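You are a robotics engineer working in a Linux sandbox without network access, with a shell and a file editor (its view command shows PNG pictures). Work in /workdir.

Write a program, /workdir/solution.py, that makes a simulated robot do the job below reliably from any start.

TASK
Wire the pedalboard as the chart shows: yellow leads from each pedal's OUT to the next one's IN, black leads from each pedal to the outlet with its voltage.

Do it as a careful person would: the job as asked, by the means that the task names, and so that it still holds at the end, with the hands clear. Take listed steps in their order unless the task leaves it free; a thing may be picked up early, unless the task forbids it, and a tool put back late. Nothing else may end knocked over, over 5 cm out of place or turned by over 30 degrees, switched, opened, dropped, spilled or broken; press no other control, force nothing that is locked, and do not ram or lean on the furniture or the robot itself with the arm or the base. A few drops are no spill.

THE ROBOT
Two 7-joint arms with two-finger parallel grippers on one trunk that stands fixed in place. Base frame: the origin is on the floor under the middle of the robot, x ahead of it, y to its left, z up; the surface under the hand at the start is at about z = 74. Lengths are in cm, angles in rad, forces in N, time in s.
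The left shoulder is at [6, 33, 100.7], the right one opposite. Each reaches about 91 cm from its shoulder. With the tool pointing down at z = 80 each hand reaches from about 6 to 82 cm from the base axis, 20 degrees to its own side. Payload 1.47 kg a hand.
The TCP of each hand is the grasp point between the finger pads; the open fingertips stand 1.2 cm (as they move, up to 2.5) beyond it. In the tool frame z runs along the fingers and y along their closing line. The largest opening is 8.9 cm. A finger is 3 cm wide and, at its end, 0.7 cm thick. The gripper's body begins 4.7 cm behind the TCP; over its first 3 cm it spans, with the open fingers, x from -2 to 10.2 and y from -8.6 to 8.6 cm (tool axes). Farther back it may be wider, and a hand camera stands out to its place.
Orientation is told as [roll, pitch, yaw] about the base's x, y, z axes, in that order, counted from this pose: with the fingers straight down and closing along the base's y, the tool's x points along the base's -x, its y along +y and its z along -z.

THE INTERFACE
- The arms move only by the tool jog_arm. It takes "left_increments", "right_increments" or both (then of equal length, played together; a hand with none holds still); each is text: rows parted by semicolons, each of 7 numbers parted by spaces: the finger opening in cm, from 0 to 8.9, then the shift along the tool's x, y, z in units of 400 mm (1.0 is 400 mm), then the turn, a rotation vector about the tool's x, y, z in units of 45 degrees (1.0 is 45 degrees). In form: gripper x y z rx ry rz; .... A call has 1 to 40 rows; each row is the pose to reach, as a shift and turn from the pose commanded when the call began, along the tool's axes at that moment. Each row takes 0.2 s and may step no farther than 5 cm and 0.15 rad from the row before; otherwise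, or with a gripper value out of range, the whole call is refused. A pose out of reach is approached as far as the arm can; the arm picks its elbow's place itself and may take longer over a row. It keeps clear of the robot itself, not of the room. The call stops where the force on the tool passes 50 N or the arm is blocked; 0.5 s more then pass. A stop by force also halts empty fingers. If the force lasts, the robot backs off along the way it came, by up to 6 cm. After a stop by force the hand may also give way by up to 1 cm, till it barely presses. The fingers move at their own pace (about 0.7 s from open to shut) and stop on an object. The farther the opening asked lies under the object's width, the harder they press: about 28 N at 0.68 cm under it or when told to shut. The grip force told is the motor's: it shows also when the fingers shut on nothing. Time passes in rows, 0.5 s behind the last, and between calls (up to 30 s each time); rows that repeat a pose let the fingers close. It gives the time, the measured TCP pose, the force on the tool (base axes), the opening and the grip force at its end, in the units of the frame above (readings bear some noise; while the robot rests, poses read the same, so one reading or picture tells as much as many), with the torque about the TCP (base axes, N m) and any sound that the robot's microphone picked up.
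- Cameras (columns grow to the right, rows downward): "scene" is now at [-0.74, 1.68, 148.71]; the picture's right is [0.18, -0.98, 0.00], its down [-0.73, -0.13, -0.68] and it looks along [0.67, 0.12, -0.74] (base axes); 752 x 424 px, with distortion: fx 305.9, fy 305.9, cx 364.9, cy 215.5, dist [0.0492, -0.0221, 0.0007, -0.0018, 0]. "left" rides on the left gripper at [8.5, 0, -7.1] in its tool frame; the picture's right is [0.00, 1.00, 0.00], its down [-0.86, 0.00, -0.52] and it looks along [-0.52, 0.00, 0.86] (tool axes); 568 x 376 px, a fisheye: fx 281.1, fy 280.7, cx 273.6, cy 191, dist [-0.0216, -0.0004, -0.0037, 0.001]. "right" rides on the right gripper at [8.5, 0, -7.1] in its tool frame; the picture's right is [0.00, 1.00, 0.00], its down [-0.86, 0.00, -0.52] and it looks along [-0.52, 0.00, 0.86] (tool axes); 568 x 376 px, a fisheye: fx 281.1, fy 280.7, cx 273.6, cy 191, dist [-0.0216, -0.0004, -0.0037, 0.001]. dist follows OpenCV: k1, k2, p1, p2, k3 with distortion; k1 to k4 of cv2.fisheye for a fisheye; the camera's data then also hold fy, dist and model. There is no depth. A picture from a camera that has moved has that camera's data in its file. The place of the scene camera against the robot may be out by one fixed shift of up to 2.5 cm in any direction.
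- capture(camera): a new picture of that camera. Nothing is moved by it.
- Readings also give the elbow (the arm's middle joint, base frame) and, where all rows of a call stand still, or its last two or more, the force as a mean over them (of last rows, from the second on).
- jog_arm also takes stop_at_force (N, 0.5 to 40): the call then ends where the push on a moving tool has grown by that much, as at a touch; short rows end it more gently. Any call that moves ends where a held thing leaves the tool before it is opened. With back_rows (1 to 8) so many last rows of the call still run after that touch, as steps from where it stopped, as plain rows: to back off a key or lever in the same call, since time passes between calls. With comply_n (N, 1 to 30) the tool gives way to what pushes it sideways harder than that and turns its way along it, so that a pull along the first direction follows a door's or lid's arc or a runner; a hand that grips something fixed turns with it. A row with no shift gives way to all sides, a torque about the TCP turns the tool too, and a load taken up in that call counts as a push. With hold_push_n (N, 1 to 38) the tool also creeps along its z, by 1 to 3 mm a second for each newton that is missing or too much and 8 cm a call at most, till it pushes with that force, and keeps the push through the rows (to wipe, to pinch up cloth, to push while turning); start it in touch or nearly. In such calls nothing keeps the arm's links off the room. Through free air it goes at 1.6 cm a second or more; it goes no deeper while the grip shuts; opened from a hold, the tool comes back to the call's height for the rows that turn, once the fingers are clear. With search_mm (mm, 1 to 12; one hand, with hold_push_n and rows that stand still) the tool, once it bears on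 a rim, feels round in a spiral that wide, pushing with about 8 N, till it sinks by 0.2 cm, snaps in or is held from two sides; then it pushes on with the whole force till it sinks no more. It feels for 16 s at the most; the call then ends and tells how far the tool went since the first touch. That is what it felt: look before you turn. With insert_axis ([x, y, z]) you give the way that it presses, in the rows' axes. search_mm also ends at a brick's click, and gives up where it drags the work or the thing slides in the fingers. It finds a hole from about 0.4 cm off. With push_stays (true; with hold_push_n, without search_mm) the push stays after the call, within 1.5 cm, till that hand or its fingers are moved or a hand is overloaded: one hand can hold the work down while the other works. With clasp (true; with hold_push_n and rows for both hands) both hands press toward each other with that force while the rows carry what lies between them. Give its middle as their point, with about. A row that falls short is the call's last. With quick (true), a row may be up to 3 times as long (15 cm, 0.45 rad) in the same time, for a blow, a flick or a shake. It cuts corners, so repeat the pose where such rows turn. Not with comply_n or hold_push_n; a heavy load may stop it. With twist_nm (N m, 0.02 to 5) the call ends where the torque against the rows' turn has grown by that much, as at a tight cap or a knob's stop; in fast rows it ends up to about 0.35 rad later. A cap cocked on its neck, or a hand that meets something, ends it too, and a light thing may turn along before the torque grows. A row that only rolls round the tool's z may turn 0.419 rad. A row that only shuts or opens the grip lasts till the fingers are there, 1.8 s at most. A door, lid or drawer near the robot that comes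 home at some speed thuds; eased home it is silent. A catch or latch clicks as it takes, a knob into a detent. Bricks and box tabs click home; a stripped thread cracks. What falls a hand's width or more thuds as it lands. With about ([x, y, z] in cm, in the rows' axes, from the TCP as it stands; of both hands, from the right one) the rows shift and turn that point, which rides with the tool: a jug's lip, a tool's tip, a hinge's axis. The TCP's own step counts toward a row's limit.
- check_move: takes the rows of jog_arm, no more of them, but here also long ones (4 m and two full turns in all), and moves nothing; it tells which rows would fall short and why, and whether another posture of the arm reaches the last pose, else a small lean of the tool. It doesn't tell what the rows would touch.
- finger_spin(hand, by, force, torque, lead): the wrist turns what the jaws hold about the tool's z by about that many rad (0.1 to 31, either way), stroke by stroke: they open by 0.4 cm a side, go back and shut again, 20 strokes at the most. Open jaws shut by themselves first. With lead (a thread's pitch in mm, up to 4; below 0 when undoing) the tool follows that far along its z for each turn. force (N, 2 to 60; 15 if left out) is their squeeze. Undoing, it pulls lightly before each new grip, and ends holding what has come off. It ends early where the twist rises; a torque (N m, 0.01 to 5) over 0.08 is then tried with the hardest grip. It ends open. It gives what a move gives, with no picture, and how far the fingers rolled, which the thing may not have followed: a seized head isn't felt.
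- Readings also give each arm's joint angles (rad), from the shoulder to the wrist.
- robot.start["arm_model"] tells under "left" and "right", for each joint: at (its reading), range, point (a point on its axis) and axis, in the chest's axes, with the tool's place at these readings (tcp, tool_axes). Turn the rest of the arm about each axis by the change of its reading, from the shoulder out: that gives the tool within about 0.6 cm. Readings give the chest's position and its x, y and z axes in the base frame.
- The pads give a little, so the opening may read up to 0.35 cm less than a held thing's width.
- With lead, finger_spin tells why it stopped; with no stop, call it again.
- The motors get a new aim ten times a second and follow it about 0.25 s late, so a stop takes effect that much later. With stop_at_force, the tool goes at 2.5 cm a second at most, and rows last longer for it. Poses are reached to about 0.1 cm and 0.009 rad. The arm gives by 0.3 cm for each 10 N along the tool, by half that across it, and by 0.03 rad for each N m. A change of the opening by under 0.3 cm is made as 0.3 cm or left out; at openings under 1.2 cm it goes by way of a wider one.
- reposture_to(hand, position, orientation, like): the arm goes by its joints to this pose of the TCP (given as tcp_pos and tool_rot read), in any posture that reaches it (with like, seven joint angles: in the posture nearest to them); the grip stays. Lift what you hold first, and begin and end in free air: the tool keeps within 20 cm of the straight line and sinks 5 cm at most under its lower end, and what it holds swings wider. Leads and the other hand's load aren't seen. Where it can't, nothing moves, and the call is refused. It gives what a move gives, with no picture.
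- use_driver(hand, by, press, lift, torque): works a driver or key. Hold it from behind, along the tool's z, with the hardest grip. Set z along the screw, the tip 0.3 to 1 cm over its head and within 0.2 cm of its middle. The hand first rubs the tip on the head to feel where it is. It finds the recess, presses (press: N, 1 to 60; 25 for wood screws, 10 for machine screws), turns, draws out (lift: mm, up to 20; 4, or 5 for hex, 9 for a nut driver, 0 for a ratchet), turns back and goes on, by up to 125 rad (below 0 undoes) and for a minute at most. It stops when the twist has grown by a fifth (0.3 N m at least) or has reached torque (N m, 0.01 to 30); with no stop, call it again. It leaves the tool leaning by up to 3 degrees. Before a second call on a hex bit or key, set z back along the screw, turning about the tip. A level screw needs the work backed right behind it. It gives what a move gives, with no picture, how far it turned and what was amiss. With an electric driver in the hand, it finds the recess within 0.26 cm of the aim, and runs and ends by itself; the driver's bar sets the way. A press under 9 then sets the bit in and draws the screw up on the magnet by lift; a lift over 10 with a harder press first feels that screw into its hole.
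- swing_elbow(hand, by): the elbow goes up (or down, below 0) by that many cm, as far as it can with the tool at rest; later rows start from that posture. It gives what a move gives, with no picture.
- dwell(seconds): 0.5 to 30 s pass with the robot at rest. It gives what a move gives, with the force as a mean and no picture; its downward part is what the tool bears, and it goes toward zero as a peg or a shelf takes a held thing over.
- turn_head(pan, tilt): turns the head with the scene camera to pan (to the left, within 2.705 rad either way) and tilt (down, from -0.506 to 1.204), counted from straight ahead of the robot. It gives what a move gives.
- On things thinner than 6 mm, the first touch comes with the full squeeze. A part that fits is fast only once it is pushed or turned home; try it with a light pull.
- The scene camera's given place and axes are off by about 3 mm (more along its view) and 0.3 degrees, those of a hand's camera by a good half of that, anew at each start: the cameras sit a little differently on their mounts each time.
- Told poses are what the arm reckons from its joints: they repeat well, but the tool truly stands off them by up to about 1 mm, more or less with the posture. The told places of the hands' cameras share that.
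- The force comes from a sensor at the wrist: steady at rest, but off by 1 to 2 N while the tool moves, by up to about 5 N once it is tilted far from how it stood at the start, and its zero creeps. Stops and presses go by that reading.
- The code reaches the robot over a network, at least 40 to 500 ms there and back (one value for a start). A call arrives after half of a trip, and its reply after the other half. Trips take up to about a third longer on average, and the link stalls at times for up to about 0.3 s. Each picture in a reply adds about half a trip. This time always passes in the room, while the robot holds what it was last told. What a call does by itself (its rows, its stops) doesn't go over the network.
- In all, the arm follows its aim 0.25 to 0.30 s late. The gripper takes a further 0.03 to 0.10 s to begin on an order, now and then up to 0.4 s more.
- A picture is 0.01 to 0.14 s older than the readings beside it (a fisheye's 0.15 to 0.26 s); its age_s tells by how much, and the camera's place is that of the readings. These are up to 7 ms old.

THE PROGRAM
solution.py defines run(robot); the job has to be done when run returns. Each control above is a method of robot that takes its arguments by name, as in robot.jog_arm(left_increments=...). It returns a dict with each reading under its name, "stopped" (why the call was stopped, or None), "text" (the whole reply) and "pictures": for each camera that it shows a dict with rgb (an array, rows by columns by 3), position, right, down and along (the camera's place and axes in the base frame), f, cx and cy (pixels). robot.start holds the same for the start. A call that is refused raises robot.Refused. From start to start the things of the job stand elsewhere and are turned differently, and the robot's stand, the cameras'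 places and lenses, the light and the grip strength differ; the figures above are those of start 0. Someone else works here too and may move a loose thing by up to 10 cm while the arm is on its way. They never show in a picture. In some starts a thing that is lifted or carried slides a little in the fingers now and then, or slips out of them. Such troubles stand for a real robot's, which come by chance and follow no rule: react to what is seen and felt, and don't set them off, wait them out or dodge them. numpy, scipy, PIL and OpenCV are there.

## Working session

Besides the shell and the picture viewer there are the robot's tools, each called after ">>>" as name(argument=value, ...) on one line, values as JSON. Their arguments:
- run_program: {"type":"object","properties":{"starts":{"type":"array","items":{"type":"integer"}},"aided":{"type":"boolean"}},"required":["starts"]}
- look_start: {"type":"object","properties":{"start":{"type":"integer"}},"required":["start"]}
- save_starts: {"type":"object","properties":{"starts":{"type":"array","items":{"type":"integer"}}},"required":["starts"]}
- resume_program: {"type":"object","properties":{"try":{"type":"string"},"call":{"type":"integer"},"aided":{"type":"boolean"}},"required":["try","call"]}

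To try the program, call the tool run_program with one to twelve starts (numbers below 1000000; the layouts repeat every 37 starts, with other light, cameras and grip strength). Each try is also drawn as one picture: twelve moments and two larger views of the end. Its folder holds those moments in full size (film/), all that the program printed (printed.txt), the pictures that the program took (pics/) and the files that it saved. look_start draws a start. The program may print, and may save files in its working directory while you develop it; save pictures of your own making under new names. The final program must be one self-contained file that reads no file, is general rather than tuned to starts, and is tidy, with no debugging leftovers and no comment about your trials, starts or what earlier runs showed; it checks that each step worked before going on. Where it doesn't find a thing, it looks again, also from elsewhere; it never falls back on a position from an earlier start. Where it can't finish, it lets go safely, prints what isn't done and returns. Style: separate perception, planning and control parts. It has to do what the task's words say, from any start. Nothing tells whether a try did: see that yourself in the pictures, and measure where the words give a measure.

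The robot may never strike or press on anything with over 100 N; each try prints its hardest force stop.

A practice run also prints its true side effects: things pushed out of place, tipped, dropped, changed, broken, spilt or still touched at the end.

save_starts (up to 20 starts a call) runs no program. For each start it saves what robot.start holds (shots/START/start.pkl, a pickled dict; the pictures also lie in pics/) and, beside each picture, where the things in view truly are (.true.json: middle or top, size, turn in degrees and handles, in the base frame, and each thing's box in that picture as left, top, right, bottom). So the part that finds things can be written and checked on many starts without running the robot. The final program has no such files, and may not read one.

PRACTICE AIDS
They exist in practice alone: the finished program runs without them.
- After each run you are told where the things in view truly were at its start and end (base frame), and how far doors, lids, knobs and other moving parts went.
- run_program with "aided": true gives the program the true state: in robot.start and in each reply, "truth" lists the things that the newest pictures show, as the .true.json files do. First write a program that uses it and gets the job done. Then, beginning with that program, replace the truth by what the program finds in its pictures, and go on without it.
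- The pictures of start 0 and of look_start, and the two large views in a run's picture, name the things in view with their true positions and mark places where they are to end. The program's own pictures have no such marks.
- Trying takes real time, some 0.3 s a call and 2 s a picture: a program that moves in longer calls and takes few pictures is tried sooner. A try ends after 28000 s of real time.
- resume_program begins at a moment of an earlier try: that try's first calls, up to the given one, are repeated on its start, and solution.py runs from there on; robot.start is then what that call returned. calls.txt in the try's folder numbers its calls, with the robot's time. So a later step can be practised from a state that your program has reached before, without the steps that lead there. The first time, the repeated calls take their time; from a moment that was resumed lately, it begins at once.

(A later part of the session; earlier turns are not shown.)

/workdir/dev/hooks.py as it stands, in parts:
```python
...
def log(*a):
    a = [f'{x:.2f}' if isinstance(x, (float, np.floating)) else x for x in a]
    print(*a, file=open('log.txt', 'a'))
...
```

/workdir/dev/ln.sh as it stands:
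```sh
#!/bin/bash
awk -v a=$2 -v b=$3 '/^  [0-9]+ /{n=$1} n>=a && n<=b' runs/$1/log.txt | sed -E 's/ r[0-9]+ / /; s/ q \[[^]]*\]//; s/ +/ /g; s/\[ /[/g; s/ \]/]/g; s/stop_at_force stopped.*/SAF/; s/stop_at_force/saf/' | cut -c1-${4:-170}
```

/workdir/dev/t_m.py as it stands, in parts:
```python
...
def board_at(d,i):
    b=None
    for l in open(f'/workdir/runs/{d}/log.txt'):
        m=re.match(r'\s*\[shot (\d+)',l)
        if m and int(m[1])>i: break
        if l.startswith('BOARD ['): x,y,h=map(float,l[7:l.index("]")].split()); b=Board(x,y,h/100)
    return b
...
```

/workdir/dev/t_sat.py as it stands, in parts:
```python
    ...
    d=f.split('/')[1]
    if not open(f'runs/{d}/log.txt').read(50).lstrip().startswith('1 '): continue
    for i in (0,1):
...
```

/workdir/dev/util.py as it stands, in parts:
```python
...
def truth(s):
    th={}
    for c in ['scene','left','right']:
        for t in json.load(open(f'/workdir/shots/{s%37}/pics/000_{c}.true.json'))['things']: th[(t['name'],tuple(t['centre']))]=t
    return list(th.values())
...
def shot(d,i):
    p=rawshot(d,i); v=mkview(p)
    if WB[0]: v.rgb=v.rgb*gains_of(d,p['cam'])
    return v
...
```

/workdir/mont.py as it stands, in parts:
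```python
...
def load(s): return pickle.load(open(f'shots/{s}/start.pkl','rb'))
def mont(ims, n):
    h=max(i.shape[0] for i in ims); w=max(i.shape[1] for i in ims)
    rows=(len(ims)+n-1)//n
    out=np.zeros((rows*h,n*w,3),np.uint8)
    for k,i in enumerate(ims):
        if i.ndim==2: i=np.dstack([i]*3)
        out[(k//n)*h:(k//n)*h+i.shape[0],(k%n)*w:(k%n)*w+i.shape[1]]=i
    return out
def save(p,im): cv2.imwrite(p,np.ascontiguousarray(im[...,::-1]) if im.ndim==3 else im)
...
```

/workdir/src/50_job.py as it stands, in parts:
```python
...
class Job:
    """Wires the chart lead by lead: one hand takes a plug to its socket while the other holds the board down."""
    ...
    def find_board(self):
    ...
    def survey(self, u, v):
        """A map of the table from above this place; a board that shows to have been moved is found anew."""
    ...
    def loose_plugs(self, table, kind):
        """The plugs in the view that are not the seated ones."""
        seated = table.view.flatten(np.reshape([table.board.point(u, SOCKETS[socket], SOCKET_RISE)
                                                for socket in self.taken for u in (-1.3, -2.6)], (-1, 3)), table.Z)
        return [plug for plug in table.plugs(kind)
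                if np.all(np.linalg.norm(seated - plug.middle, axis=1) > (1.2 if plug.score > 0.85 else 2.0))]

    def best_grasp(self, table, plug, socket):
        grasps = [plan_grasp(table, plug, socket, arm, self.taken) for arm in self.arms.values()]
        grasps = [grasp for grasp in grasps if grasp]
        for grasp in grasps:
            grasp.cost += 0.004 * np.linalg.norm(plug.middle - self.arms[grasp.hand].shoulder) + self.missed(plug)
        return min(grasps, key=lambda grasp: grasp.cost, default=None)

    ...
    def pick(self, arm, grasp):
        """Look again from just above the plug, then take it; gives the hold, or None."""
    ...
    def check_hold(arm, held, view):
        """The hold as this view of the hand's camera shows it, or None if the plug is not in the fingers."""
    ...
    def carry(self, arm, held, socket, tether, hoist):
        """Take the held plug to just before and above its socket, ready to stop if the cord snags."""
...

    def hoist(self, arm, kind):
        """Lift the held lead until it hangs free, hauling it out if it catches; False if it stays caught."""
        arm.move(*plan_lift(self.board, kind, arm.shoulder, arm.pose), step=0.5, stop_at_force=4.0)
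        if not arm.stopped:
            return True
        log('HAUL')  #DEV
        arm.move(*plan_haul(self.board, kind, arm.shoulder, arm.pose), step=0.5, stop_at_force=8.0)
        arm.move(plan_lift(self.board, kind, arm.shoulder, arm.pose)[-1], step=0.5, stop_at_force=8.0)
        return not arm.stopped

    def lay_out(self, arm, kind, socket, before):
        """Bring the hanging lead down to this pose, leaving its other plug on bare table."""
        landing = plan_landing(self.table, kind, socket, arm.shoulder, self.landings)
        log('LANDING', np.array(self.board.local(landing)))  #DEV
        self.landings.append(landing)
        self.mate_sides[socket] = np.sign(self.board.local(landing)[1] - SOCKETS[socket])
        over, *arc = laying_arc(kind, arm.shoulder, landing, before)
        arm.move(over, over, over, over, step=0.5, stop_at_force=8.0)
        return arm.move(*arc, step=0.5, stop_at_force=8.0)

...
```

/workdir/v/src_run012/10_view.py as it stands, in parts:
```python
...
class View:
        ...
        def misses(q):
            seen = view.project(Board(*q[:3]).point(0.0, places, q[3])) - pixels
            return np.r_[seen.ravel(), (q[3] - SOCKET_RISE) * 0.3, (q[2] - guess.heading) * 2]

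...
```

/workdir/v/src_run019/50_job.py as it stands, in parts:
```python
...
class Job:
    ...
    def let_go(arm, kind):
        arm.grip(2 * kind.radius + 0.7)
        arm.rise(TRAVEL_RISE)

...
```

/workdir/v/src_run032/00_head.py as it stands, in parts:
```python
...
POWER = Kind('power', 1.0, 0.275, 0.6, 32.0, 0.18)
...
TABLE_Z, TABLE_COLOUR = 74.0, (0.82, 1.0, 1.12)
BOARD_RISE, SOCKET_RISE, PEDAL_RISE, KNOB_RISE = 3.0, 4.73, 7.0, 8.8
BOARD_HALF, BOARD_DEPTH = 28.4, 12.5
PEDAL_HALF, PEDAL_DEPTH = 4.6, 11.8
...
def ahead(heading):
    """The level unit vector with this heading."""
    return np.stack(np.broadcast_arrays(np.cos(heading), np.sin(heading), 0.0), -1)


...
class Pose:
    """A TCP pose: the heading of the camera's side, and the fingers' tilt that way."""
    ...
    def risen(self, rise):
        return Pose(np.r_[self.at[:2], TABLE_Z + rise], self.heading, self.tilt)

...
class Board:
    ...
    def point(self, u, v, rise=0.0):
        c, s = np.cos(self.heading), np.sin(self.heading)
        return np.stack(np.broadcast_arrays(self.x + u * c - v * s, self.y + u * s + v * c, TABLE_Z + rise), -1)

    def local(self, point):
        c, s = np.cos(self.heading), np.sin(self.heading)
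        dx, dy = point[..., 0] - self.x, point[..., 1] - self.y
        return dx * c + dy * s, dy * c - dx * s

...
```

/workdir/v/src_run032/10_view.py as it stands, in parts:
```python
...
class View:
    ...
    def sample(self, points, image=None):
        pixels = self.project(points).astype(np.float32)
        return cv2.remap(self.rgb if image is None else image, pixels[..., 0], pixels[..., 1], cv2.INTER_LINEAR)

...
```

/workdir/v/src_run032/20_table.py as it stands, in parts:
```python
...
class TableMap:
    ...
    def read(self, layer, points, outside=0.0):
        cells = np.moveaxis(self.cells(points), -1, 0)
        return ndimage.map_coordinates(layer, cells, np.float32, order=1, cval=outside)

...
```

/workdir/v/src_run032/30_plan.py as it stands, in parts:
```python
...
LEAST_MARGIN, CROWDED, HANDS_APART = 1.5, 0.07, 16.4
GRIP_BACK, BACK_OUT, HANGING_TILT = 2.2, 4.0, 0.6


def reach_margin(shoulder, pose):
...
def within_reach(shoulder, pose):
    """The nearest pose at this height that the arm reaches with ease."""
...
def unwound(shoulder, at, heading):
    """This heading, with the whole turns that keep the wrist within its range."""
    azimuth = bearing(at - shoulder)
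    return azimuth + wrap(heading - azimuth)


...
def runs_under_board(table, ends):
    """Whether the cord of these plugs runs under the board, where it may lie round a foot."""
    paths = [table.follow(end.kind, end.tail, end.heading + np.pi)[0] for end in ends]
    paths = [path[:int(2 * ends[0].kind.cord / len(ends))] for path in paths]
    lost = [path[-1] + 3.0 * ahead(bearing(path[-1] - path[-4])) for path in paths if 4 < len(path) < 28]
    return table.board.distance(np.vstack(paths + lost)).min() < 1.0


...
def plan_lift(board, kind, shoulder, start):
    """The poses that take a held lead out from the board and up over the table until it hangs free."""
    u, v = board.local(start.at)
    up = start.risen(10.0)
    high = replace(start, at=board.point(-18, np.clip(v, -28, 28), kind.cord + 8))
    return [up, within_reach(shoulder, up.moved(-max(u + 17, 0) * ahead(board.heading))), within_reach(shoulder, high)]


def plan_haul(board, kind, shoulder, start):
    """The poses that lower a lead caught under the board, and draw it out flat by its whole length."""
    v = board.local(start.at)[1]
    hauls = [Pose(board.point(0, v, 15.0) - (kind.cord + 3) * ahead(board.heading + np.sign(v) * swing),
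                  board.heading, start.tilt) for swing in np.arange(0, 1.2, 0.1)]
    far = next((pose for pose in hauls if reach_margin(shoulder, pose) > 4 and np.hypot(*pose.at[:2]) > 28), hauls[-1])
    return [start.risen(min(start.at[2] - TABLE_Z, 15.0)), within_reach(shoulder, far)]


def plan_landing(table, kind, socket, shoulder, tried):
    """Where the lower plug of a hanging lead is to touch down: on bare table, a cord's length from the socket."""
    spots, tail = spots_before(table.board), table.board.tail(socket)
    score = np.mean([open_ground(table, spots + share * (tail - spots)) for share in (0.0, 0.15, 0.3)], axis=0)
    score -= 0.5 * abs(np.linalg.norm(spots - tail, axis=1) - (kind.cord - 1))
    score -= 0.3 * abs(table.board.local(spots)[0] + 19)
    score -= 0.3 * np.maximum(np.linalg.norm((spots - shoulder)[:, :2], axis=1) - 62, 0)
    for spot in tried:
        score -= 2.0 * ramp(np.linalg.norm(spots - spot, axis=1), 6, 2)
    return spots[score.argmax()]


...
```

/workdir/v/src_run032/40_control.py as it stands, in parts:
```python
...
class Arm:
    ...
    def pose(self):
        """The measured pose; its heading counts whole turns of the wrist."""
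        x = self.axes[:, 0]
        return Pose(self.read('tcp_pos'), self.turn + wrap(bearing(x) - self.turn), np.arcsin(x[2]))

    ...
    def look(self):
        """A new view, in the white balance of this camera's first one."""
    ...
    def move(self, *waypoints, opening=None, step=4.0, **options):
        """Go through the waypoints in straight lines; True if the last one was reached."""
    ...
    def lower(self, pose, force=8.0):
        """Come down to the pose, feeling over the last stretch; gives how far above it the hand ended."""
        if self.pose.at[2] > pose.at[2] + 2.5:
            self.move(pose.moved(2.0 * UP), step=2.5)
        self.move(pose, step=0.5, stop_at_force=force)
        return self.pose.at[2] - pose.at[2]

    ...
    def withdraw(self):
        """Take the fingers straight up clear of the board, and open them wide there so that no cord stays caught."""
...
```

```bash
cd /workdir && grep -l HAUL dev/e*.py; cat $(grep -l HAUL dev/e*.py | tail -1); python -m dev.t_f -24,16,2,48 028s34:37 42 035s136:29 33 027s85:27 028s19:31 029s30:121 126 && cp v/a.png v/b.png && python -m dev.t_f -24,16,-48,-2 028s36:35 40 031s47:50 55 028s31:45 029s29:70 031s39:35 035s155:56 && python -c "
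from PIL import Image
a,b=Image.open('v/b.png'),Image.open('v/a.png'); c=Image.new('RGB',(a.width,a.height+b.height)); c.paste(a,(0,0)); c.paste(b,(0,a.height)); c.save('v/a.png')"
```

```text
dev/e13.py
dev/e14.py
def run(robot):
    J=Job(robot); J.find_board(); b=J.board
    def tell(tag,arm):
        r=robot.capture(camera='scene'); _CALLS[0]+=1
        p=dict(r['pictures']['scene']); cv2.imwrite(f'scene_{tag}.png',np.asarray(p['rgb'])[...,::-1])
        pl=[np.array(b.local(np.array(t['centre']))).round(1).tolist()+[round(t['centre'][2]-TABLE_Z,1)] for t in r.get('truth',[]) if t['name']=='power plug']
        log('TRUTH',tag,'tcp',np.array(b.local(arm.pose.at)),arm.pose.at[2]-TABLE_Z,pl)
    side=1
    table=J.survey(-16,29*side); plugs=[p for p in J.loose_plugs(table,POWER) if p.score>0.65]
    sock='FUZZ 9V' if side>0 else 'REVERB 24V'
    opts=[(0.1*abs(b.local(p.middle)[1])+g.cost,p,g) for p in plugs for g in [J.best_grasp(table,p,sock)] if g]
    _,plug,g=min(opts,key=lambda o:o[0]); arm=J.arms[g.hand]; twin=find_twin(table,plug,plugs)
    J.misses.append(plug)
    log('PLUG',np.array(b.local(plug.middle)),plug.heading,twin and np.sign((twin.middle - plug.middle) @ ahead(plug.heading + np.pi / 2)),may_be_hooked(table,(plug,twin)))
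    held=J.pick(arm,g)
    if not held: arm.withdraw(); return
    start=arm.pose; u,v=b.local(start.at); goal=SOCKETS[sock]
    up=start.risen(10.0); out=up.moved(-max(u+16,0)*ahead(b.heading))
    for swing in np.arange(0,1.2,0.1):
        far=Pose(b.point(0,v)+35*ahead(b.heading+np.pi+side*swing),b.heading,start.tilt).risen(15)
        if reach_margin(arm.shoulder,far)>4 and np.hypot(*far.at[:2])>28: break
    log('HAUL',swing,far.at,arm.move(up,out,far,step=0.5,stop_at_force=8.0))
    high=within_reach(arm.shoulder,Pose(b.point(-20,v,40),b.heading,0.6))
    log('LIFT',arm.move(high,step=0.5,stop_at_force=8.0)); tell('high',arm)
    before=held.pose_for(b.point(-3.6,goal,CARRY_RISE),b.heading)
    for k,(u0,dv) in enumerate(((-19,28),(-19,23),(-21,17),(-17,32))):
        over=Pose(b.point(u0,goal-dv*side,40),b.heading,0.6)
        log('OVER',u0,goal-dv*side,arm.move(within_reach(arm.shoulder,over),step=2.0)); arm.move(arm.pose,arm.pose,arm.pose)
        span=np.linalg.norm((before.at-over.at)[:2])
        arc=[]
        for s in (0.25,0.5,0.75,0.9):
            R=38-5*s; rise=np.sqrt(R*R-(s*span)**2)
            arc.append(within_reach(arm.shoulder,over.toward(before,s).risen(rise)))
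        log('LAY',arm.move(*arc,before,step=1.0)); 
        arm.move(held.pose_for(b.point(-1.6,goal,SOCKET_RISE),b.heading),step=1.0); tell(f'laid{k}',arm)
        if k==3: break
        arm.move(before,step=1.0)
        arm.move(within_reach(arm.shoulder,Pose(b.point(-14,goal-12*side,40),b.heading,0.6)),step=2.0)
    arm.move(before,step=1.0)
    arm.lower(held.pose_for(b.point(-5,goal,0.7),b.heading),5.0); arm.let_go(POWER)
    J.survey(-20,goal-16*side)
```

View /workdir/v/a.png

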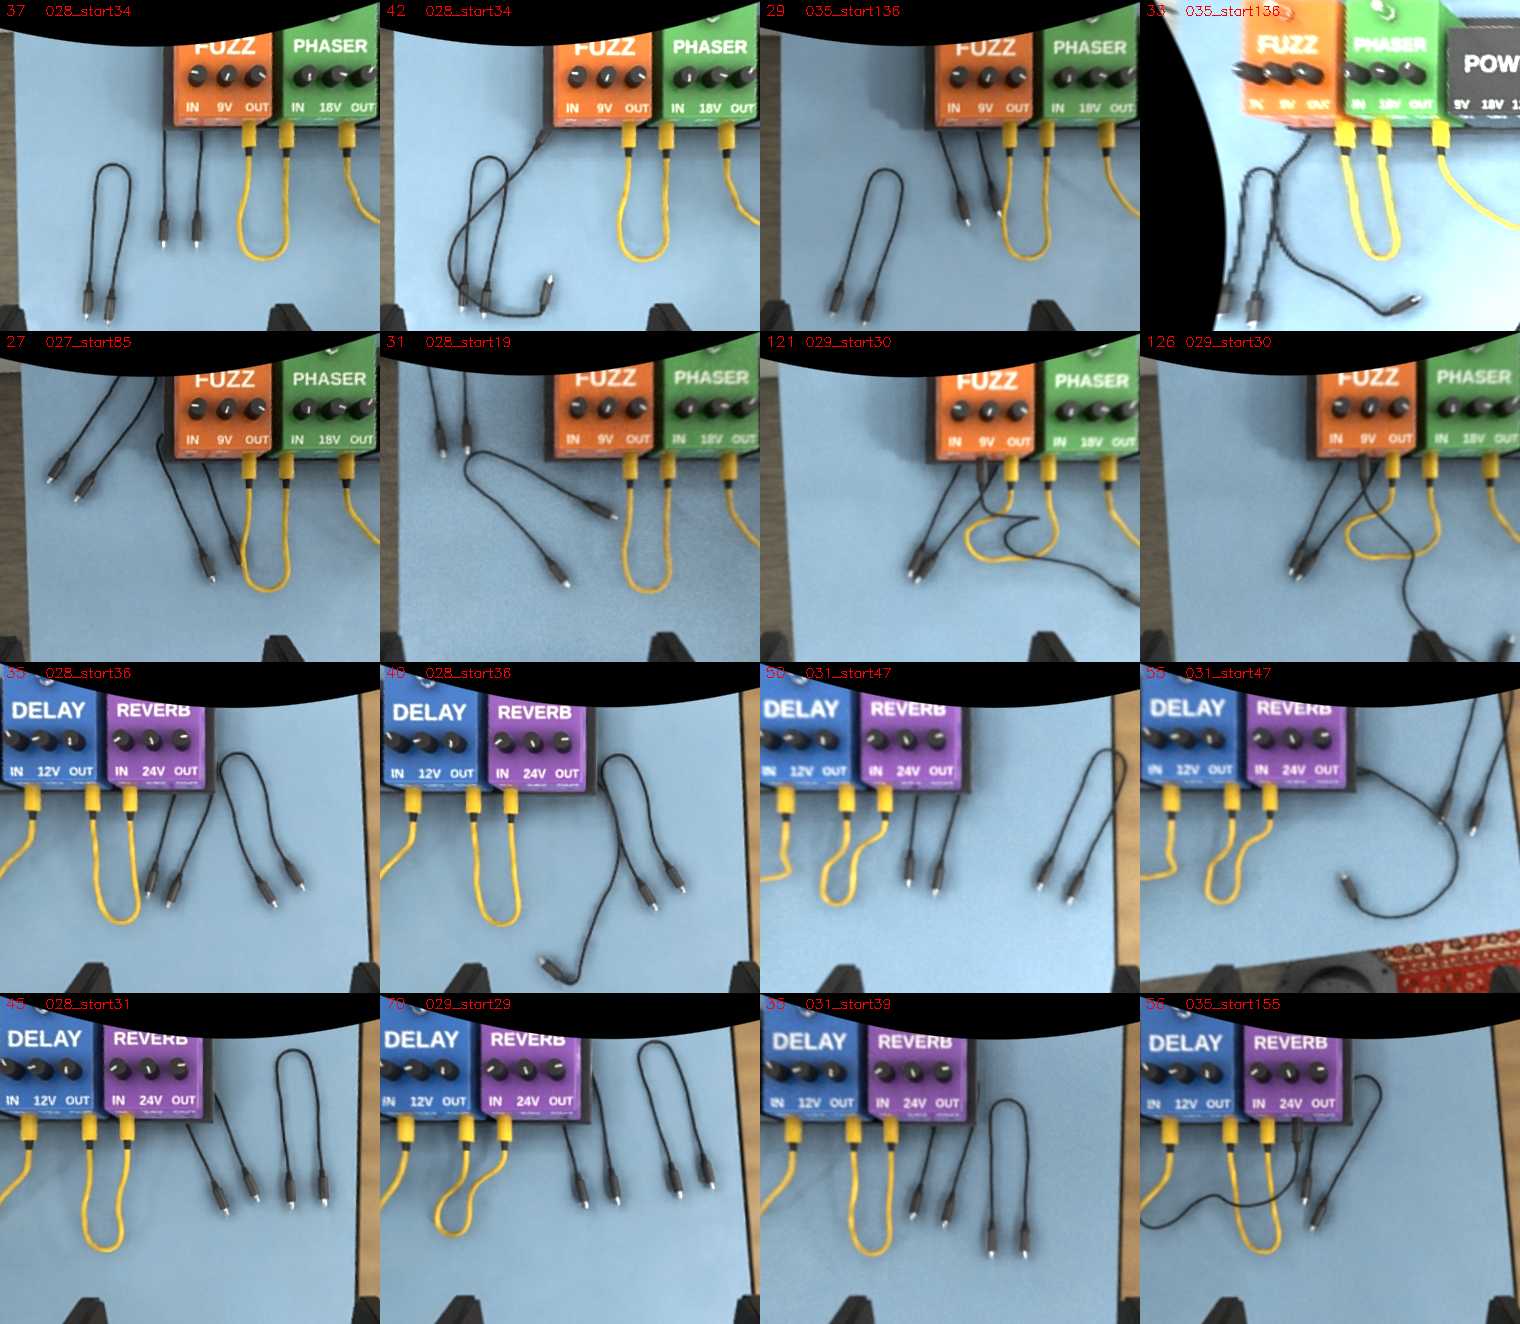

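```bash
cd /workdir && python - <<'EOF'
p='src/30_plan.py'; s=open(p).read()
old=s[s.index('def plan_haul('):s.index('def plan_landing')]
new='''def plan_hauls(board, kind, shoulder, start):
    """Ways to draw a lead out flat from round a foot of the board, each with the poses that slacken it first."""
    v, hauls = board.local(start.at)[1], []
    foot = board.point(1.5, FOOT_PLACE * np.sign(v) if abs(v) > 15 else v, HAUL_RISE)
    for swing in HAUL_SWINGS:
        way = board.heading + np.pi - np.sign(v) * swing
        slack, taut = (foot + length * ahead(way) for length in (18.0, kind.cord + 7))
        heading = unwound(shoulder, taut, way)
        hauls.append([within_reach(shoulder, Pose(at, heading, start.tilt)) for at in (slack, taut)])
    return hauls


'''
s=s.replace(old,new)
s=s.replace("GRIP_BACK, BACK_OUT, HANGING_TILT = 2.2, 4.0, 0.6\n","GRIP_BACK, BACK_OUT, HANGING_TILT = 2.2, 4.0, 0.6\nHAUL_RISE, HAUL_SWINGS = 9.5, (1.1, 0.2, -0.7, 1.45)\n")
open(p,'w').write(s)
p='src/00_head.py'; s=open(p).read()
s=s.replace("BOARD_HALF, BOARD_DEPTH = 28.4, 12.5","BOARD_HALF, BOARD_DEPTH, FOOT_PLACE = 28.4, 12.5, 26.0")
open(p,'w').write(s)
p='src/50_job.py'; s=open(p).read()
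old=s[s.index('    def hoist('):s.index('    def lay_out')]
new='''    def hoist(self, arm, kind):
        """Lift the held lead until it hangs free, hauling it this way and that if it catches; False if it stays so."""
        lift = plan_lift(self.board, kind, arm.shoulder, arm.pose)
        arm.move(*lift, step=0.5, stop_at_force=4.0)
        for haul in plan_hauls(self.board, kind, arm.shoulder, lift[0]):
            if not arm.stopped:
                break
            log('HAUL')  #DEV
            arm.move(*haul, step=0.5, stop_at_force=8.0)
            if not arm.stopped:
                arm.move(replace(lift[-1], heading=self.board.heading), step=0.5, stop_at_force=6.0)
        return not arm.stopped

'''
s=s.replace(old,new)
open(p,'w').write(s)
EOF
cat > dev/e20.py <<'EOF'
def run(robot):
    J=Job(robot); J.find_board(); b=J.board
    def tell(tag,arm):
        r=robot.capture(camera='scene'); _CALLS[0]+=1
        p=dict(r['pictures']['scene']); cv2.imwrite(f'scene_{tag}.png',np.asarray(p['rgb'])[...,::-1])
        pl=[np.array(b.local(np.array(t['centre']))).round(1).tolist()+[round(t['centre'][2]-TABLE_Z,1)] for t in r.get('truth',[]) if t['name']=='power plug']
        log('TRUTH',tag,'tcp',np.array(b.local(arm.pose.at)),arm.pose.at[2]-TABLE_Z,pl)
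    for side in (1,-1):
        table=J.survey(-13,30*side); plugs=[p for p in J.loose_plugs(table,POWER) if p.score>0.65]
        sock='FUZZ 9V' if side>0 else 'REVERB 24V'
        opts=[(-abs(b.local(p.middle)[1]),p,g) for p in plugs if 17<abs(b.local(p.middle)[1])<33 and b.local(p.middle)[0]>-15 and runs_under_board(table,[p]) for g in [J.best_grasp(table,p,sock)] if g]
        if not opts: continue
        _,plug,g=min(opts,key=lambda o:o[0]); arm=J.arms[g.hand]
        J.misses.append(plug)
        log('PLUG',np.array(b.local(plug.middle)),plug.heading)
        held=J.pick(arm,g)
        if not held: arm.withdraw(); continue
        J.lift(arm,held,0.0)
        ok=J.carry(arm,held,sock,None,True); log('CARRIED',ok); tell(f'c{side}',arm)
        J.check_hold(arm,held,arm.look())
        arm.lower(arm.pose.risen(3.0),5.0); arm.let_go(POWER)
        J.survey(-16,28*side)
EOF
python build.py dev/e20.py
```

```text
(no output)
```

>>> run_program(starts=[34,25,36,10,31,26,7,1], aided=true)

```text
start 34: the program ran to its end; ended at 192 s after 64 calls; force stops 0; side effects: none; picture: runs/036_start34/film.png
truly, at the start (base frame, cm): patch lead middle [61.3, 6.1, 74.3]; patch plug middle [54.3, 12.7, 74.7], turned 15.0 degrees; patch plug middle [57.7, 14.9, 74.7], turned -2.0 degrees; patch lead middle [57.9, -16.9, 74.3]; patch plug middle [57.1, -8.4, 74.7], turned 1.0 degrees; patch plug middle [61.0, -7.7, 74.7], turned -150.0 degrees; patch lead middle [57.5, -26.1, 74.6]; patch plug middle [59.6, -20.0, 74.7], turned -64.0 degrees; patch plug middle [63.6, -19.9, 74.7], turned -161.0 degrees; power lead middle [60.1, 32.3, 74.3]; power plug middle [50.1, 31.3, 74.6], turned 67.0 degrees; power plug middle [50.5, 35.3, 74.6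], turned -32.0 degrees; power lead middle [68.8, 23.6, 74.3]; power plug middle [58.8, 22.0, 74.6], turned 72.0 degrees; power plug middle [59.0, 26.0, 74.6], turned -25.0 degrees; power lead middle [68.8, -29.6, 74.2]
truly, at the end (base frame, cm): patch lead middle [61.1, 6.0, 74.3]; patch plug middle [53.1, 11.7, 74.7], turned -135.0 degrees; patch plug middle [57.7, 14.9, 74.7], turned 8.0 degrees; patch lead middle [57.9, -16.8, 74.3]; patch plug middle [57.0, -8.2, 74.7], turned -149.0 degrees; patch plug middle [61.0, -7.7, 74.7], turned -31.0 degrees; patch lead middle [57.7, -26.2, 74.6]; patch plug middle [59.6, -19.9, 74.7], turned -113.0 degrees; patch plug middle [63.3, -19.5, 74.7], turned -157.0 degrees; power lead middle [60.1, 32.4, 74.3]; power plug middle [50.1, 31.3, 74.6], turned 60.0 degrees; power plug middle [50.5, 35.2, 74.6], turned -51.0 degrees; power lead middle [55.9, 14.9, 74.8]; power plug middle [54.5, 0.5, 74.6], turned -28.0 degrees; power plug middle [66.1, 20.6, 74.8], turned 61.0 degrees; power lead middle [57.1, -14.1, 74.6]

start 25: the program ran to its end; ended at 204 s after 65 calls; force stops 0; side effects: none; picture: runs/036_start25/film.png
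truly, at the start (base frame, cm): patch lead middle [42.5, 22.3, 74.3]; patch plug middle [44.8, 31.6, 74.7], turned -45.0 degrees; patch plug middle [48.4, 29.9, 74.7], turned -62.0 degrees; patch lead middle [60.3, -6.3, 74.3]; patch plug middle [58.2, 3.1, 74.7], turned -21.0 degrees; patch plug middle [62.2, 3.1, 74.7], turned -31.0 degrees; patch lead middle [41.3, -21.1, 74.3]; patch plug middle [41.0, -11.6, 74.7], turned -29.0 degrees; patch plug middle [44.9, -12.3, 74.7], turned -47.0 degrees; power lead middle [56.1, 37.1, 74.3]; power plug middle [46.0, 38.0, 74.6], turned 56.0 degrees; power plug middle [47.1, 41.8, 74.6], turned -42.0 degrees; power lead middle [68.3, 27.1, 74.2]; power plug middle [59.3, 22.5, 74.6], turned 76.0 degrees; power plug middle [58.2, 26.4, 74.6], turned 38.0 degrees; power lead middle [64.6, -13.6, 74.3]
truly, at the end (base frame, cm): patch lead middle [42.5, 22.2, 74.3]; patch plug middle [44.8, 31.6, 74.7], turned -40.0 degrees; patch plug middle [48.0, 29.8, 74.7], turned -47.0 degrees; patch lead middle [60.3, -6.3, 74.3]; patch plug middle [58.2, 3.1, 74.7], turned -4.0 degrees; patch plug middle [62.2, 3.1, 74.7], turned -26.0 degrees; patch lead middle [41.3, -21.1, 74.3]; patch plug middle [41.0, -11.6, 74.7], turned -29.0 degrees; patch plug middle [44.9, -12.3, 74.7], turned -47.0 degrees; power lead middle [56.0, 37.0, 74.3]; power plug middle [46.0, 38.0, 74.6], turned -94.0 degrees; power plug middle [47.1, 41.8, 74.6], turned -40.0 degrees; power lead middle [49.9, 16.4, 74.8]; power plug middle [45.1, 0.5, 74.6], turned -13.0 degrees; power plug middle [62.6, 26.1, 74.6], turned 86.0 degrees; power lead middle [58.6, -4.3, 75.1]

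start 36: the program ran to its end; ended at 285 s after 73 calls; force stops 0; side effects: none; picture: runs/036_start36/film.png
truly, at the start (base frame, cm): patch lead middle [53.4, 23.1, 74.3]; patch plug middle [50.8, 32.3, 74.7], turned -15.0 degrees; patch plug middle [54.8, 32.6, 74.7], turned -32.0 degrees; patch lead middle [62.7, 1.6, 74.3]; patch plug middle [57.9, 9.9, 74.7], turned -4.0 degrees; patch plug middle [61.7, 11.2, 74.7], turned -17.0 degrees; patch lead middle [52.8, -8.1, 74.3]; patch plug middle [56.4, 0.8, 74.7], turned -59.0 degrees; patch plug middle [59.7, -1.5, 74.7], turned -129.0 degrees; power lead middle [53.6, 49.9, 74.3]; power plug middle [45.9, 43.3, 74.6], turned 102.0 degrees; power plug middle [44.0, 46.8, 74.6], turned 41.0 degrees; power lead middle [70.1, 28.9, 74.3]; power plug middle [60.0, 28.5, 74.6], turned 62.0 degrees; power plug middle [60.6, 32.4, 74.6], turned -15.0 degrees; power lead middle [64.4, -16.0, 74.2]
truly, at the end (base frame, cm): patch lead middle [53.4, 23.1, 74.3]; patch plug middle [50.8, 32.3, 74.7], turned -28.0 degrees; patch plug middle [54.8, 32.6, 74.7], turned -43.0 degrees; patch lead middle [62.7, 1.6, 74.3]; patch plug middle [57.8, 9.9, 74.7], turned -160.0 degrees; patch plug middle [61.7, 11.1, 74.7], turned -158.0 degrees; patch lead middle [52.8, -8.1, 74.3]; patch plug middle [56.4, 0.8, 74.7], turned -59.0 degrees; patch plug middle [59.7, -1.5, 74.7], turned -131.0 degrees; power lead middle [53.6, 49.9, 74.3]; power plug middle [45.9, 43.3, 74.6], turned 102.0 degrees; power plug middle [44.0, 46.8, 74.6], turned 41.0 degrees; power lead middle [62.5, 15.7, 75.0]; power plug middle [52.1, 5.9, 74.8], turned 140.0 degrees; power plug middle [63.7, 30.9, 74.6],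 turned 151.0 degrees; power lead middle [57.6, 0.0, 76.1]

start 10: the program ran to its end; ended at 134 s after 41 calls; force stops 0; side effects: none; picture: runs/036_start10/film.png
truly, at the start (base frame, cm): patch lead middle [45.4, 14.9, 74.3]; patch plug middle [47.5, 24.2, 74.7], turned -44.0 degrees; patch plug middle [51.1, 22.5, 74.7], turned -62.0 degrees; patch lead middle [58.8, 3.2, 74.3]; patch plug middle [57.5, 12.7, 74.7], turned -27.0 degrees; patch plug middle [61.5, 12.4, 74.7], turned -34.0 degrees; patch lead middle [55.2, -14.2, 74.4]; patch plug middle [55.8, -6.3, 74.7], turned -66.0 degrees; patch plug middle [59.8, -5.9, 74.7], turned -7.0 degrees; power lead middle [64.6, 42.3, 74.3]; power plug middle [54.5, 42.8, 74.6], turned -70.0 degrees; power plug middle [55.5, 46.7, 74.6], turned -87.0 degrees; power lead middle [71.8, 38.2, 74.4]; power plug middle [62.7, 33.6, 74.6], turned -72.0 degrees; power plug middle [61.6, 38.0, 74.6], turned -87.0 degrees; power lead middle [68.0, -16.1, 74.2]
truly, at the end (base frame, cm): patch lead middle [45.4, 14.9, 74.3]; patch plug middle [47.5, 24.2, 74.7], turned -44.0 degrees; patch plug middle [51.1, 22.5, 74.7], turned -62.0 degrees; patch lead middle [58.8, 3.2, 74.3]; patch plug middle [57.5, 12.7, 74.7], turned -27.0 degrees; patch plug middle [61.5, 12.4, 74.7], turned -34.0 degrees; patch lead middle [55.2, -14.2, 74.4]; patch plug middle [55.8, -6.3, 74.7], turned -123.0 degrees; patch plug middle [59.8, -5.9, 74.7], turned -8.0 degrees; power lead middle [64.6, 42.3, 74.3]; power plug middle [54.5, 42.8, 74.6], turned -70.0 degrees; power plug middle [55.5, 46.7, 74.6], turned -87.0 degrees; power lead middle [71.8, 38.2, 74.4]; power plug middle [62.7, 33.6,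 74.6], turned -72.0 degrees; power plug middle [61.6, 38.0, 74.6], turned -87.0 degrees; power lead middle [52.9, -5.3, 74.7]

start 31: the program ran to its end; ended at 262 s after 72 calls; force stops 0; side effects: none; picture: runs/036_start31/film.png
truly, at the start (base frame, cm): patch lead middle [43.8, 12.7, 74.3]; patch plug middle [45.2, 22.1, 74.7], turned -43.0 degrees; patch plug middle [49.0, 20.7, 74.7], turned -52.0 degrees; patch lead middle [44.5, 0.4, 74.3]; patch plug middle [46.4, 9.3, 74.7], turned -32.0 degrees; patch plug middle [50.3, 8.2, 74.7], turned -167.0 degrees; patch lead middle [50.4, -10.0, 74.3]; patch plug middle [46.8, -1.1, 74.7], turned -41.0 degrees; patch plug middle [50.7, -0.4, 74.7], turned -5.0 degrees; power lead middle [59.2, 45.5, 74.3]; power plug middle [49.8, 41.9, 74.6], turned 82.0 degrees; power plug middle [49.2, 45.8, 74.6], turned -16.0 degrees; power lead middle [58.8, 31.7, 74.2]; power plug middle [48.5, 31.4, 74.6], turned 73.0 degrees; power plug middle [49.4, 35.2, 74.6], turned -103.0 degrees; power lead middle [57.8, -23.7, 74.3]
truly, at the end (base frame, cm): patch lead middle [43.8, 12.7, 74.3]; patch plug middle [45.3, 22.1, 74.7], turned -24.0 degrees; patch plug middle [49.0, 20.7, 74.7], turned -48.0 degrees; patch lead middle [44.5, 0.4, 74.3]; patch plug middle [46.5, 9.3, 74.7], turned -26.0 degrees; patch plug middle [50.3, 8.2, 74.7], turned -165.0 degrees; patch lead middle [50.5, -9.9, 74.3]; patch plug middle [46.8, -1.1, 74.7], turned -81.0 degrees; patch plug middle [50.7, -0.4, 74.7], turned -11.0 degrees; power lead middle [59.2, 45.8, 74.3]; power plug middle [49.6, 44.3, 74.6], turned -37.0 degrees; power plug middle [49.1, 45.8, 74.6], turned 75.0 degrees; power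 lead middle [47.1, 12.0, 75.5]; power plug middle [40.7, -3.3, 75.1], turned 154.0 degrees; power plug middle [51.1, 27.2, 74.6], turned 129.0 degrees; power lead middle [46.1, -11.2, 75.2]

start 26: the program ran to its end; ended at 259 s after 72 calls; force stops 0; side effects: none; picture: runs/036_start26/film.png
truly, at the start (base frame, cm): patch lead middle [41.3, 21.3, 74.3]; patch plug middle [34.8, 28.4, 74.7], turned 11.0 degrees; patch plug middle [38.3, 30.4, 74.7], turned -6.0 degrees; patch lead middle [35.7, 5.5, 74.3]; patch plug middle [32.9, 14.6, 74.7], turned -13.0 degrees; patch plug middle [36.8, 15.0, 74.7], turned -73.0 degrees; patch lead middle [36.7, -10.4, 74.3]; patch plug middle [35.8, -0.9, 74.8], turned -55.0 degrees; patch plug middle [39.7, -1.3, 74.7], turned -19.0 degrees; power lead middle [47.2, 50.6, 74.3]; power plug middle [37.3, 48.6, 74.6], turned 72.0 degrees; power plug middle [37.3, 52.6, 74.6], turned -26.0 degrees; power lead middle [56.2, 38.3, 74.3]; power plug middle [46.2, 39.2, 74.6], turned 56.0 degrees; power plug middle [47.3, 43.1, 74.6], turned -48.0 degrees; power lead middle [53.2, -14.7, 74.2]
truly, at the end (base frame, cm): patch lead middle [41.3, 21.3, 74.3]; patch plug middle [34.8, 28.4, 74.7], turned 11.0 degrees; patch plug middle [38.3, 30.4, 74.7], turned -24.0 degrees; patch lead middle [35.8, 5.5, 74.3]; patch plug middle [32.6, 14.7, 74.7], turned -170.0 degrees; patch plug middle [37.7, 14.9, 74.7], turned -1.0 degrees; patch lead middle [36.7, -10.4, 74.3]; patch plug middle [35.8, -0.9, 74.8], turned -61.0 degrees; patch plug middle [39.7, -1.3, 74.7], turned -19.0 degrees; power lead middle [47.2, 50.7, 74.3]; power plug middle [37.3, 48.6, 74.6], turned 84.0 degrees; power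 plug middle [37.3, 52.6, 74.6], turned 73.0 degrees; power lead middle [41.3, 28.1, 74.9]; power plug middle [35.3, 13.6, 74.8], turned -178.0 degrees; power plug middle [49.2, 35.6, 74.6], turned 58.0 degrees; power lead middle [36.5, -0.1, 74.9]

start 7: the program ran to its end; ended at 239 s after 70 calls; force stops 0; side effects: none; picture: runs/036_start7/film.png
truly, at the start (base frame, cm): patch lead middle [54.1, 32.9, 74.3]; patch plug middle [49.8, 41.5, 74.7], turned -5.0 degrees; patch plug middle [53.7, 42.5, 74.7], turned -22.0 degrees; patch lead middle [58.3, -2.9, 74.3]; patch plug middle [58.7, 6.7, 74.7], turned -32.0 degrees; patch plug middle [62.6, 5.7, 74.7], turned -23.0 degrees; patch lead middle [57.2, -14.4, 74.3]; patch plug middle [50.2, -7.9, 74.7], turned 13.0 degrees; patch plug middle [53.5, -5.6, 74.7], turned 3.0 degrees; power lead middle [63.2, 52.6, 74.3]; power plug middle [53.1, 52.3, 74.6], turned 63.0 degrees; power plug middle [53.8, 56.2, 74.6], turned -36.0 degrees; power lead middle [72.1, 38.2, 74.3]; power plug middle [62.5, 34.8, 74.6], turned 81.0 degrees; power plug middle [62.0, 38.8, 74.6], turned -20.0 degrees; power lead middle [69.9, -12.1, 74.2]
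truly, at the end (base frame, cm): patch lead middle [54.1, 32.9, 74.3]; patch plug middle [49.9, 41.5, 74.7], turned 2.0 degrees; patch plug middle [53.7, 42.5, 74.7], turned -2.0 degrees; patch lead middle [58.3, -2.9, 74.3]; patch plug middle [58.7, 6.7, 74.7], turned -44.0 degrees; patch plug middle [62.6, 5.7, 74.7], turned -47.0 degrees; patch lead middle [57.2, -14.4, 74.3]; patch plug middle [50.2, -7.9, 74.7], turned -7.0 degrees; patch plug middle [53.4, -5.6, 74.7], turned -126.0 degrees; power lead middle [63.2, 52.6, 74.3]; power plug middle [53.1, 52.3, 74.6], turned 58.0 degrees; power plug middle [53.8, 56.2, 74.6], turned -48.0 degrees; power lead middle [56.0, 27.3, 74.6]; power plug middle [51.4, 11.0, 74.6], turned -163.0 degrees; power plug middle [67.7, 36.2, 74.9], turned 41.0 degrees; power lead middle [51.1, -3.5, 75.2]

start 1: the program ran to its end; ended at 185 s after 60 calls; force stops 0; side effects: none; picture: runs/036_start1/film.png
truly, at the start (base frame, cm): patch lead middle [34.8, 10.6, 74.3]; patch plug middle [36.9, 19.9, 74.7], turned -42.0 degrees; patch plug middle [40.6, 18.2, 74.7], turned -38.0 degrees; patch lead middle [43.5, -1.7, 74.3]; patch plug middle [37.6, 5.9, 74.7], turned -34.0 degrees; patch plug middle [41.2, 7.6, 74.7], turned 10.0 degrees; patch lead middle [46.8, -21.5, 74.3]; patch plug middle [43.2, -13.6, 74.7], turned 17.0 degrees; patch plug middle [46.7, -11.8, 74.7], turned -147.0 degrees; power lead middle [51.0, 43.3, 74.3]; power plug middle [42.0, 38.7, 74.6], turned 88.0 degrees; power plug middle [40.9, 42.5, 74.6], turned -10.0 degrees; power lead middle [60.7, 30.4, 74.2]; power plug middle [53.3, 23.3, 74.6], turned 115.0 degrees; power plug middle [51.3, 26.8, 74.6],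 turned -49.0 degrees; power lead middle [60.5, -27.5, 74.3]
truly, at the end (base frame, cm): patch lead middle [34.8, 10.6, 74.3]; patch plug middle [36.9, 19.9, 74.7], turned -42.0 degrees; patch plug middle [40.6, 18.2, 74.7], turned -40.0 degrees; patch lead middle [43.5, -1.6, 74.3]; patch plug middle [37.6, 5.9, 74.7], turned -32.0 degrees; patch plug middle [41.4, 7.8, 74.7], turned -132.0 degrees; patch lead middle [46.8, -21.5, 74.3]; patch plug middle [43.2, -13.6, 74.7], turned 16.0 degrees; patch plug middle [46.7, -11.8, 74.7], turned -147.0 degrees; power lead middle [50.3, 44.7, 74.3]; power plug middle [40.9, 40.8, 74.6], turned -30.0 degrees; power plug middle [40.9, 42.6, 74.6], turned 106.0 degrees; power lead middle [43.6, 20.5, 74.7]; power plug middle [40.3, 5.9, 74.6], turned -164.0 degrees; power plug middle [57.5, 27.1, 74.8], turned -40.0 degrees; power lead middle [44.8, -11.3, 74.8]
```

```bash
cd /workdir; for s in 34 25 36 10 31 26 7 1; do echo "=== $s"; awk '/^PLUG/{print} /^CARRY/{f=1} f{print} /^CARRIED/{f=0}' runs/036_start$s/log.txt | sed -E 's/ r[0-9]+ / /; s/ q \[[^]]*\]//; s/ +/ /g; s/\[ /[/g; s/ \]/]/g; s/stop_at_force stopped.*/SAF/; s/stop_at_force/saf/; s/ gap [0-9.]+//; s/ tilt[0-9.]+//' | awk '/jog/{if($0~/SAF/||prev~/HAUL/||1){keep=$0}} {if($0!~/jog/||$0~/SAF/)print; prev=$0}' | cut -c1-150; grep "^HOLD" runs/036_start$s/log.txt | tr '\n' ' '; echo; done
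```

```text
=== 34
PLUG [-11.8 28.11] 3.09
CARRY hoist True
 18 l jog40 t34 [55.66 26.04 83.93] err [2.17 -0. -13.35] h-3.20/-3.20 F [-0.1 -0.2 -0.1] SAF
HAUL
LANDING [-19. -4.]
CARRIED True
PLUG [-9.66 -28.93] -2.78
CARRY hoist True
LANDING [-22. 2.]
CARRIED True
HOLD 1.20 [2.21 0.   2.35] [-0.17 -0.01] HOLD 1.20 [ 2.04 -0.01  2.34] [-0.19 -0.06] HOLD 1.20 [2.19 0.   2.3 ] [0.04 0.16] HOLD 1.15 [2.23 0.08 2.31] [0.02 0.2 ] 
=== 25
PLUG [-9.46 23.04] -2.87
CARRY hoist True
 18 l jog40 t39 [50.41 26.62 91.07] err [0.1 0.03 -3.26] h-2.89/-2.89 F [0.5 0.3 -0.4] SAF
HAUL
LANDING [-19. -4.]
CARRIED True
PLUG [-9.42 -24.79] -2.45
CARRY hoist True
LANDING [-19. 4.]
CARRIED True
HOLD 1.18 [2.17 0.   2.33] [-0.16  0.01] HOLD 1.18 [2.02 0.   2.31] [-0.24 -0.04] HOLD 1.18 [2.16 0.   2.31] [-0.08  0.06] HOLD 1.18 [2.08 0.03 2.3 ] [-0.11 -0.07] 
=== 36
PLUG [-7.73 23.76] 3.01
CARRY hoist True
LANDING [-19. -4.]
CARRIED True
PLUG [-11.76 -22.92] 2.74
CARRY hoist True
 46 r jog40 t131 [51.65 -14.18 84.01] err [2.56 -0.21 -13.27] h2.76/2.76 F [1.4 -0.5 -0.9] SAF
HAUL
 48 r jog40 t148 [52.13 -45.36 83.46] err [2.51 4.8 -0.04] h-2.07/-2.08 F [2.3 3.3 -1.1] SAF
HAUL
 50 r jog40 t166 [36.51 -22.47 83.65] err [0.68 0.17 0.15] h3.30/3.30 F [3.8 0.6 -0.7] SAF
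HAUL
 52 r jog40 t184 [45.03 3.38 83.4] err [1.51 -1.42 -0.1] h2.39/2.40 F [2.1 -2.6 -1.2] SAF
HAUL
LANDING [-19. 4.]
CARRIED True
HOLD 1.19 [2.14 0.   2.28] [-0.12 -0.13] HOLD 1.19 [ 2.02 -0.07  2.27] [ 0.04 -0.11] HOLD 1.19 [2.16 0.   2.32] [-0.12 -0.11] HOLD 1.19 [ 2.03 -0.05  2.31] [-0.08  0.03] 
=== 10
PLUG [-11.42 -24.52] 2.98
CARRY hoist True
 21 r jog40 t46 [54.44 -16.71 84.02] err [2.57 -0.07 -12.28] h3.06/3.06 F [0.3 0.2 -0.6] SAF
HAUL
LANDING [-19. 3.]
CARRIED True
HOLD 1.20 [2.2  0.   2.27] [-0.03 -0.1 ] HOLD 1.20 [ 2.18 -0.05  2.27] [-0.01  0.07] 
=== 31
PLUG [-6.56 31.96] 2.92
CARRY hoist True
LANDING [-19. -4.]
CARRIED True
PLUG [-7.46 -32.66] -2.71
CARRY hoist True
 46 r jog40 t130 [40.05 -28.59 88.53] err [0.22 -0.56 -4.32] h-2.71/-2.71 F [0.5 0.5 -0.8] SAF
HAUL
 48 r jog35 t141 [48.09 -44.01 83.53] err [6.6 13.62 0.03] h-2.01/-2.02 F [0.6 0.4 -0.5] SAF
HAUL
 50 r jog35 t154 [34.68 -27.9 83.52] err [11.26 2.71 0.02] h-2.92/-2.92 F [0.4 0. -0.2] SAF
HAUL
 52 r jog40 t166 [39.64 -7.29 83.43] err [11.03 -8.98 -0.07] h2.46/2.46 F [3.3 -2.8 -1.4] SAF
HAUL
LANDING [-19. 4.]
CARRIED True
HOLD 1.20 [2.23 0.   2.32] [-0.12  0.03] HOLD 1.20 [2.11 0.02 2.31] [-0.09  0.02] HOLD 1.20 [2.17 0.   2.33] [-0.   -0.05] HOLD 1.20 [ 2.17 -0.02  2.33] [-0.08 -0.1 ] 
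=== 26
PLUG [-6.97 30.34] 2.84
CARRY hoist True
 18 l jog40 t38 [37.34 42.27 90.97] err [0.12 0.06 -1.39] h2.88/2.88 F [0. 0.1 -0.4] SAF
HAUL
 20 l jog40 t52 [43.27 64.26 83.48] err [4.81 -9.47 -0.02] h2.03/2.04 F [0. 0.1 -0.3] SAF
HAUL
 22 l jog40 t67 [27.5 45.37 83.51] err [5.74 -1.38 0.01] h2.94/2.94 F [0.9 -0.1 -0.4] SAF
HAUL
 24 l jog40 t83 [34.02 20.52 83.49] err [4.54 3.73 -0.01] h-2.44/-2.45 F [2.8 2.7 -1.] SAF
HAUL
LANDING [-19. -4.]
CARRIED True
PLUG [-10.92 -25.38] 2.79
CARRY hoist True
LANDING [-17. 5.]
CARRIED True
HOLD 1.20 [2.19 0.   2.33] [-0.04 -0.21] HOLD 1.20 [ 2.15 -0.1   2.33] [-0.09  0.01] HOLD 1.20 [2.27 0.   2.37] [-0.23  0.01] HOLD 1.20 [2.04 0.   2.35] [-0.2   0.05] 
=== 7
PLUG [-10.84 24.71] -2.98
CARRY hoist True
 18 l jog40 t39 [56.23 39.44 83.92] err [0.69 -0.05 -12.38] h-2.97/-2.97 F [0. 0.1 -0.4] SAF
HAUL
LANDING [-19. -4.]
CARRIED True
PLUG [-8.96 -23.93] 2.70
CARRY hoist True
 50 r jog40 t153 [52. -9.54 86.9] err [0.4 -0.09 -7.43] h2.76/2.76 F [2.6 -1.2 -2.6] SAF
HAUL
LANDING [-22. 2.]
CARRIED True
HOLD 1.20 [2.15 0.   2.31] [-0.1  -0.18] HOLD 1.20 [ 2.05 -0.09  2.3 ] [-0.07 -0.06] HOLD 1.20 [2.18 0.   2.28] [-0.22 -0.09] HOLD 1.20 [ 1.96 -0.04  2.26] [-0.16 -0.05] 
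=== 1
PLUG [-11.34 23.28] -2.56
CARRY hoist True
LANDING [-19. -4.]
CARRIED True
PLUG [-10.47 -28.06] 2.70
CARRY hoist True
LANDING [-17. 5.]
CARRIED True
HOLD 1.22 [2.43 0.   2.34] [ 0.17 -0.16] HOLD 1.22 [ 2.59 -0.08  2.35] [ 0.03 -0.04] HOLD 1.22 [2.19 0.   2.28] [-0.09 -0.22] HOLD 1.22 [ 2.1  -0.11  2.27] [0.11 0.07] 
```

```bash
cd /workdir && python - <<'EOF'
from dev.util import *
import collections
print(collections.Counter(t['name'] for s in range(37) for t in truth(s)))
ims=[]
for s in range(37):
    st=pickle.load(open(f'shots/{s}/start.pkl','rb')); p=st['pictures']['scene']
    T=truth(s); 
    if s==0: print([t for t in T if 'plug' not in t['name'] and 'lead' not in t['name']][:8])
EOF
```

```text
Counter({'patch plug': 222, 'power plug': 148, 'patch lead': 111, 'power lead': 111})
[]
```

```bash
cd /workdir && cat > dev/t_side.py <<'EOF'
from dev.t_m import *
import os
ims=[];seen=set()
for f in sorted(glob.glob('runs/0[123]*/shot001.pkl'))[::-1]:
    d=f.split('/')[1]; s=int(d.split('start')[1])%37
    if s in seen or not open(f'runs/{d}/log.txt').read(50).lstrip().startswith('1 '): continue
    try:
        b=board_at(d,2); v=shot(d,1)
        if b is None or abs(v.tcp[1]+15)>1: continue
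    except Exception: continue
    seen.add(s)
    U,V=np.meshgrid(np.arange(25,-20,-1/4),np.arange(-25,-85,-1/4),indexing='ij')
    im=np.clip(v.sample(b.point(U,V,0.0))*1.1,0,255).astype(np.uint8).copy()
    px=lambda u,vv:(int((-25-vv)*4),int((25-u)*4))
    for sw in (1.1,1.45):
        u,vv=1.5-37*np.cos(sw),-26-37*np.sin(sw); cv2.line(im,px(1.5,-26),px(u,vv),(255,0,0),1); cv2.circle(im,px(u,vv),8,(255,0,0),1)
    cv2.putText(im,str(s),(5,15),0,0.5,(255,255,255),1); ims.append(im)
save('v/a.png',mont(ims,6))
EOF
python -m dev.t_side
```

```text
(no output)
```

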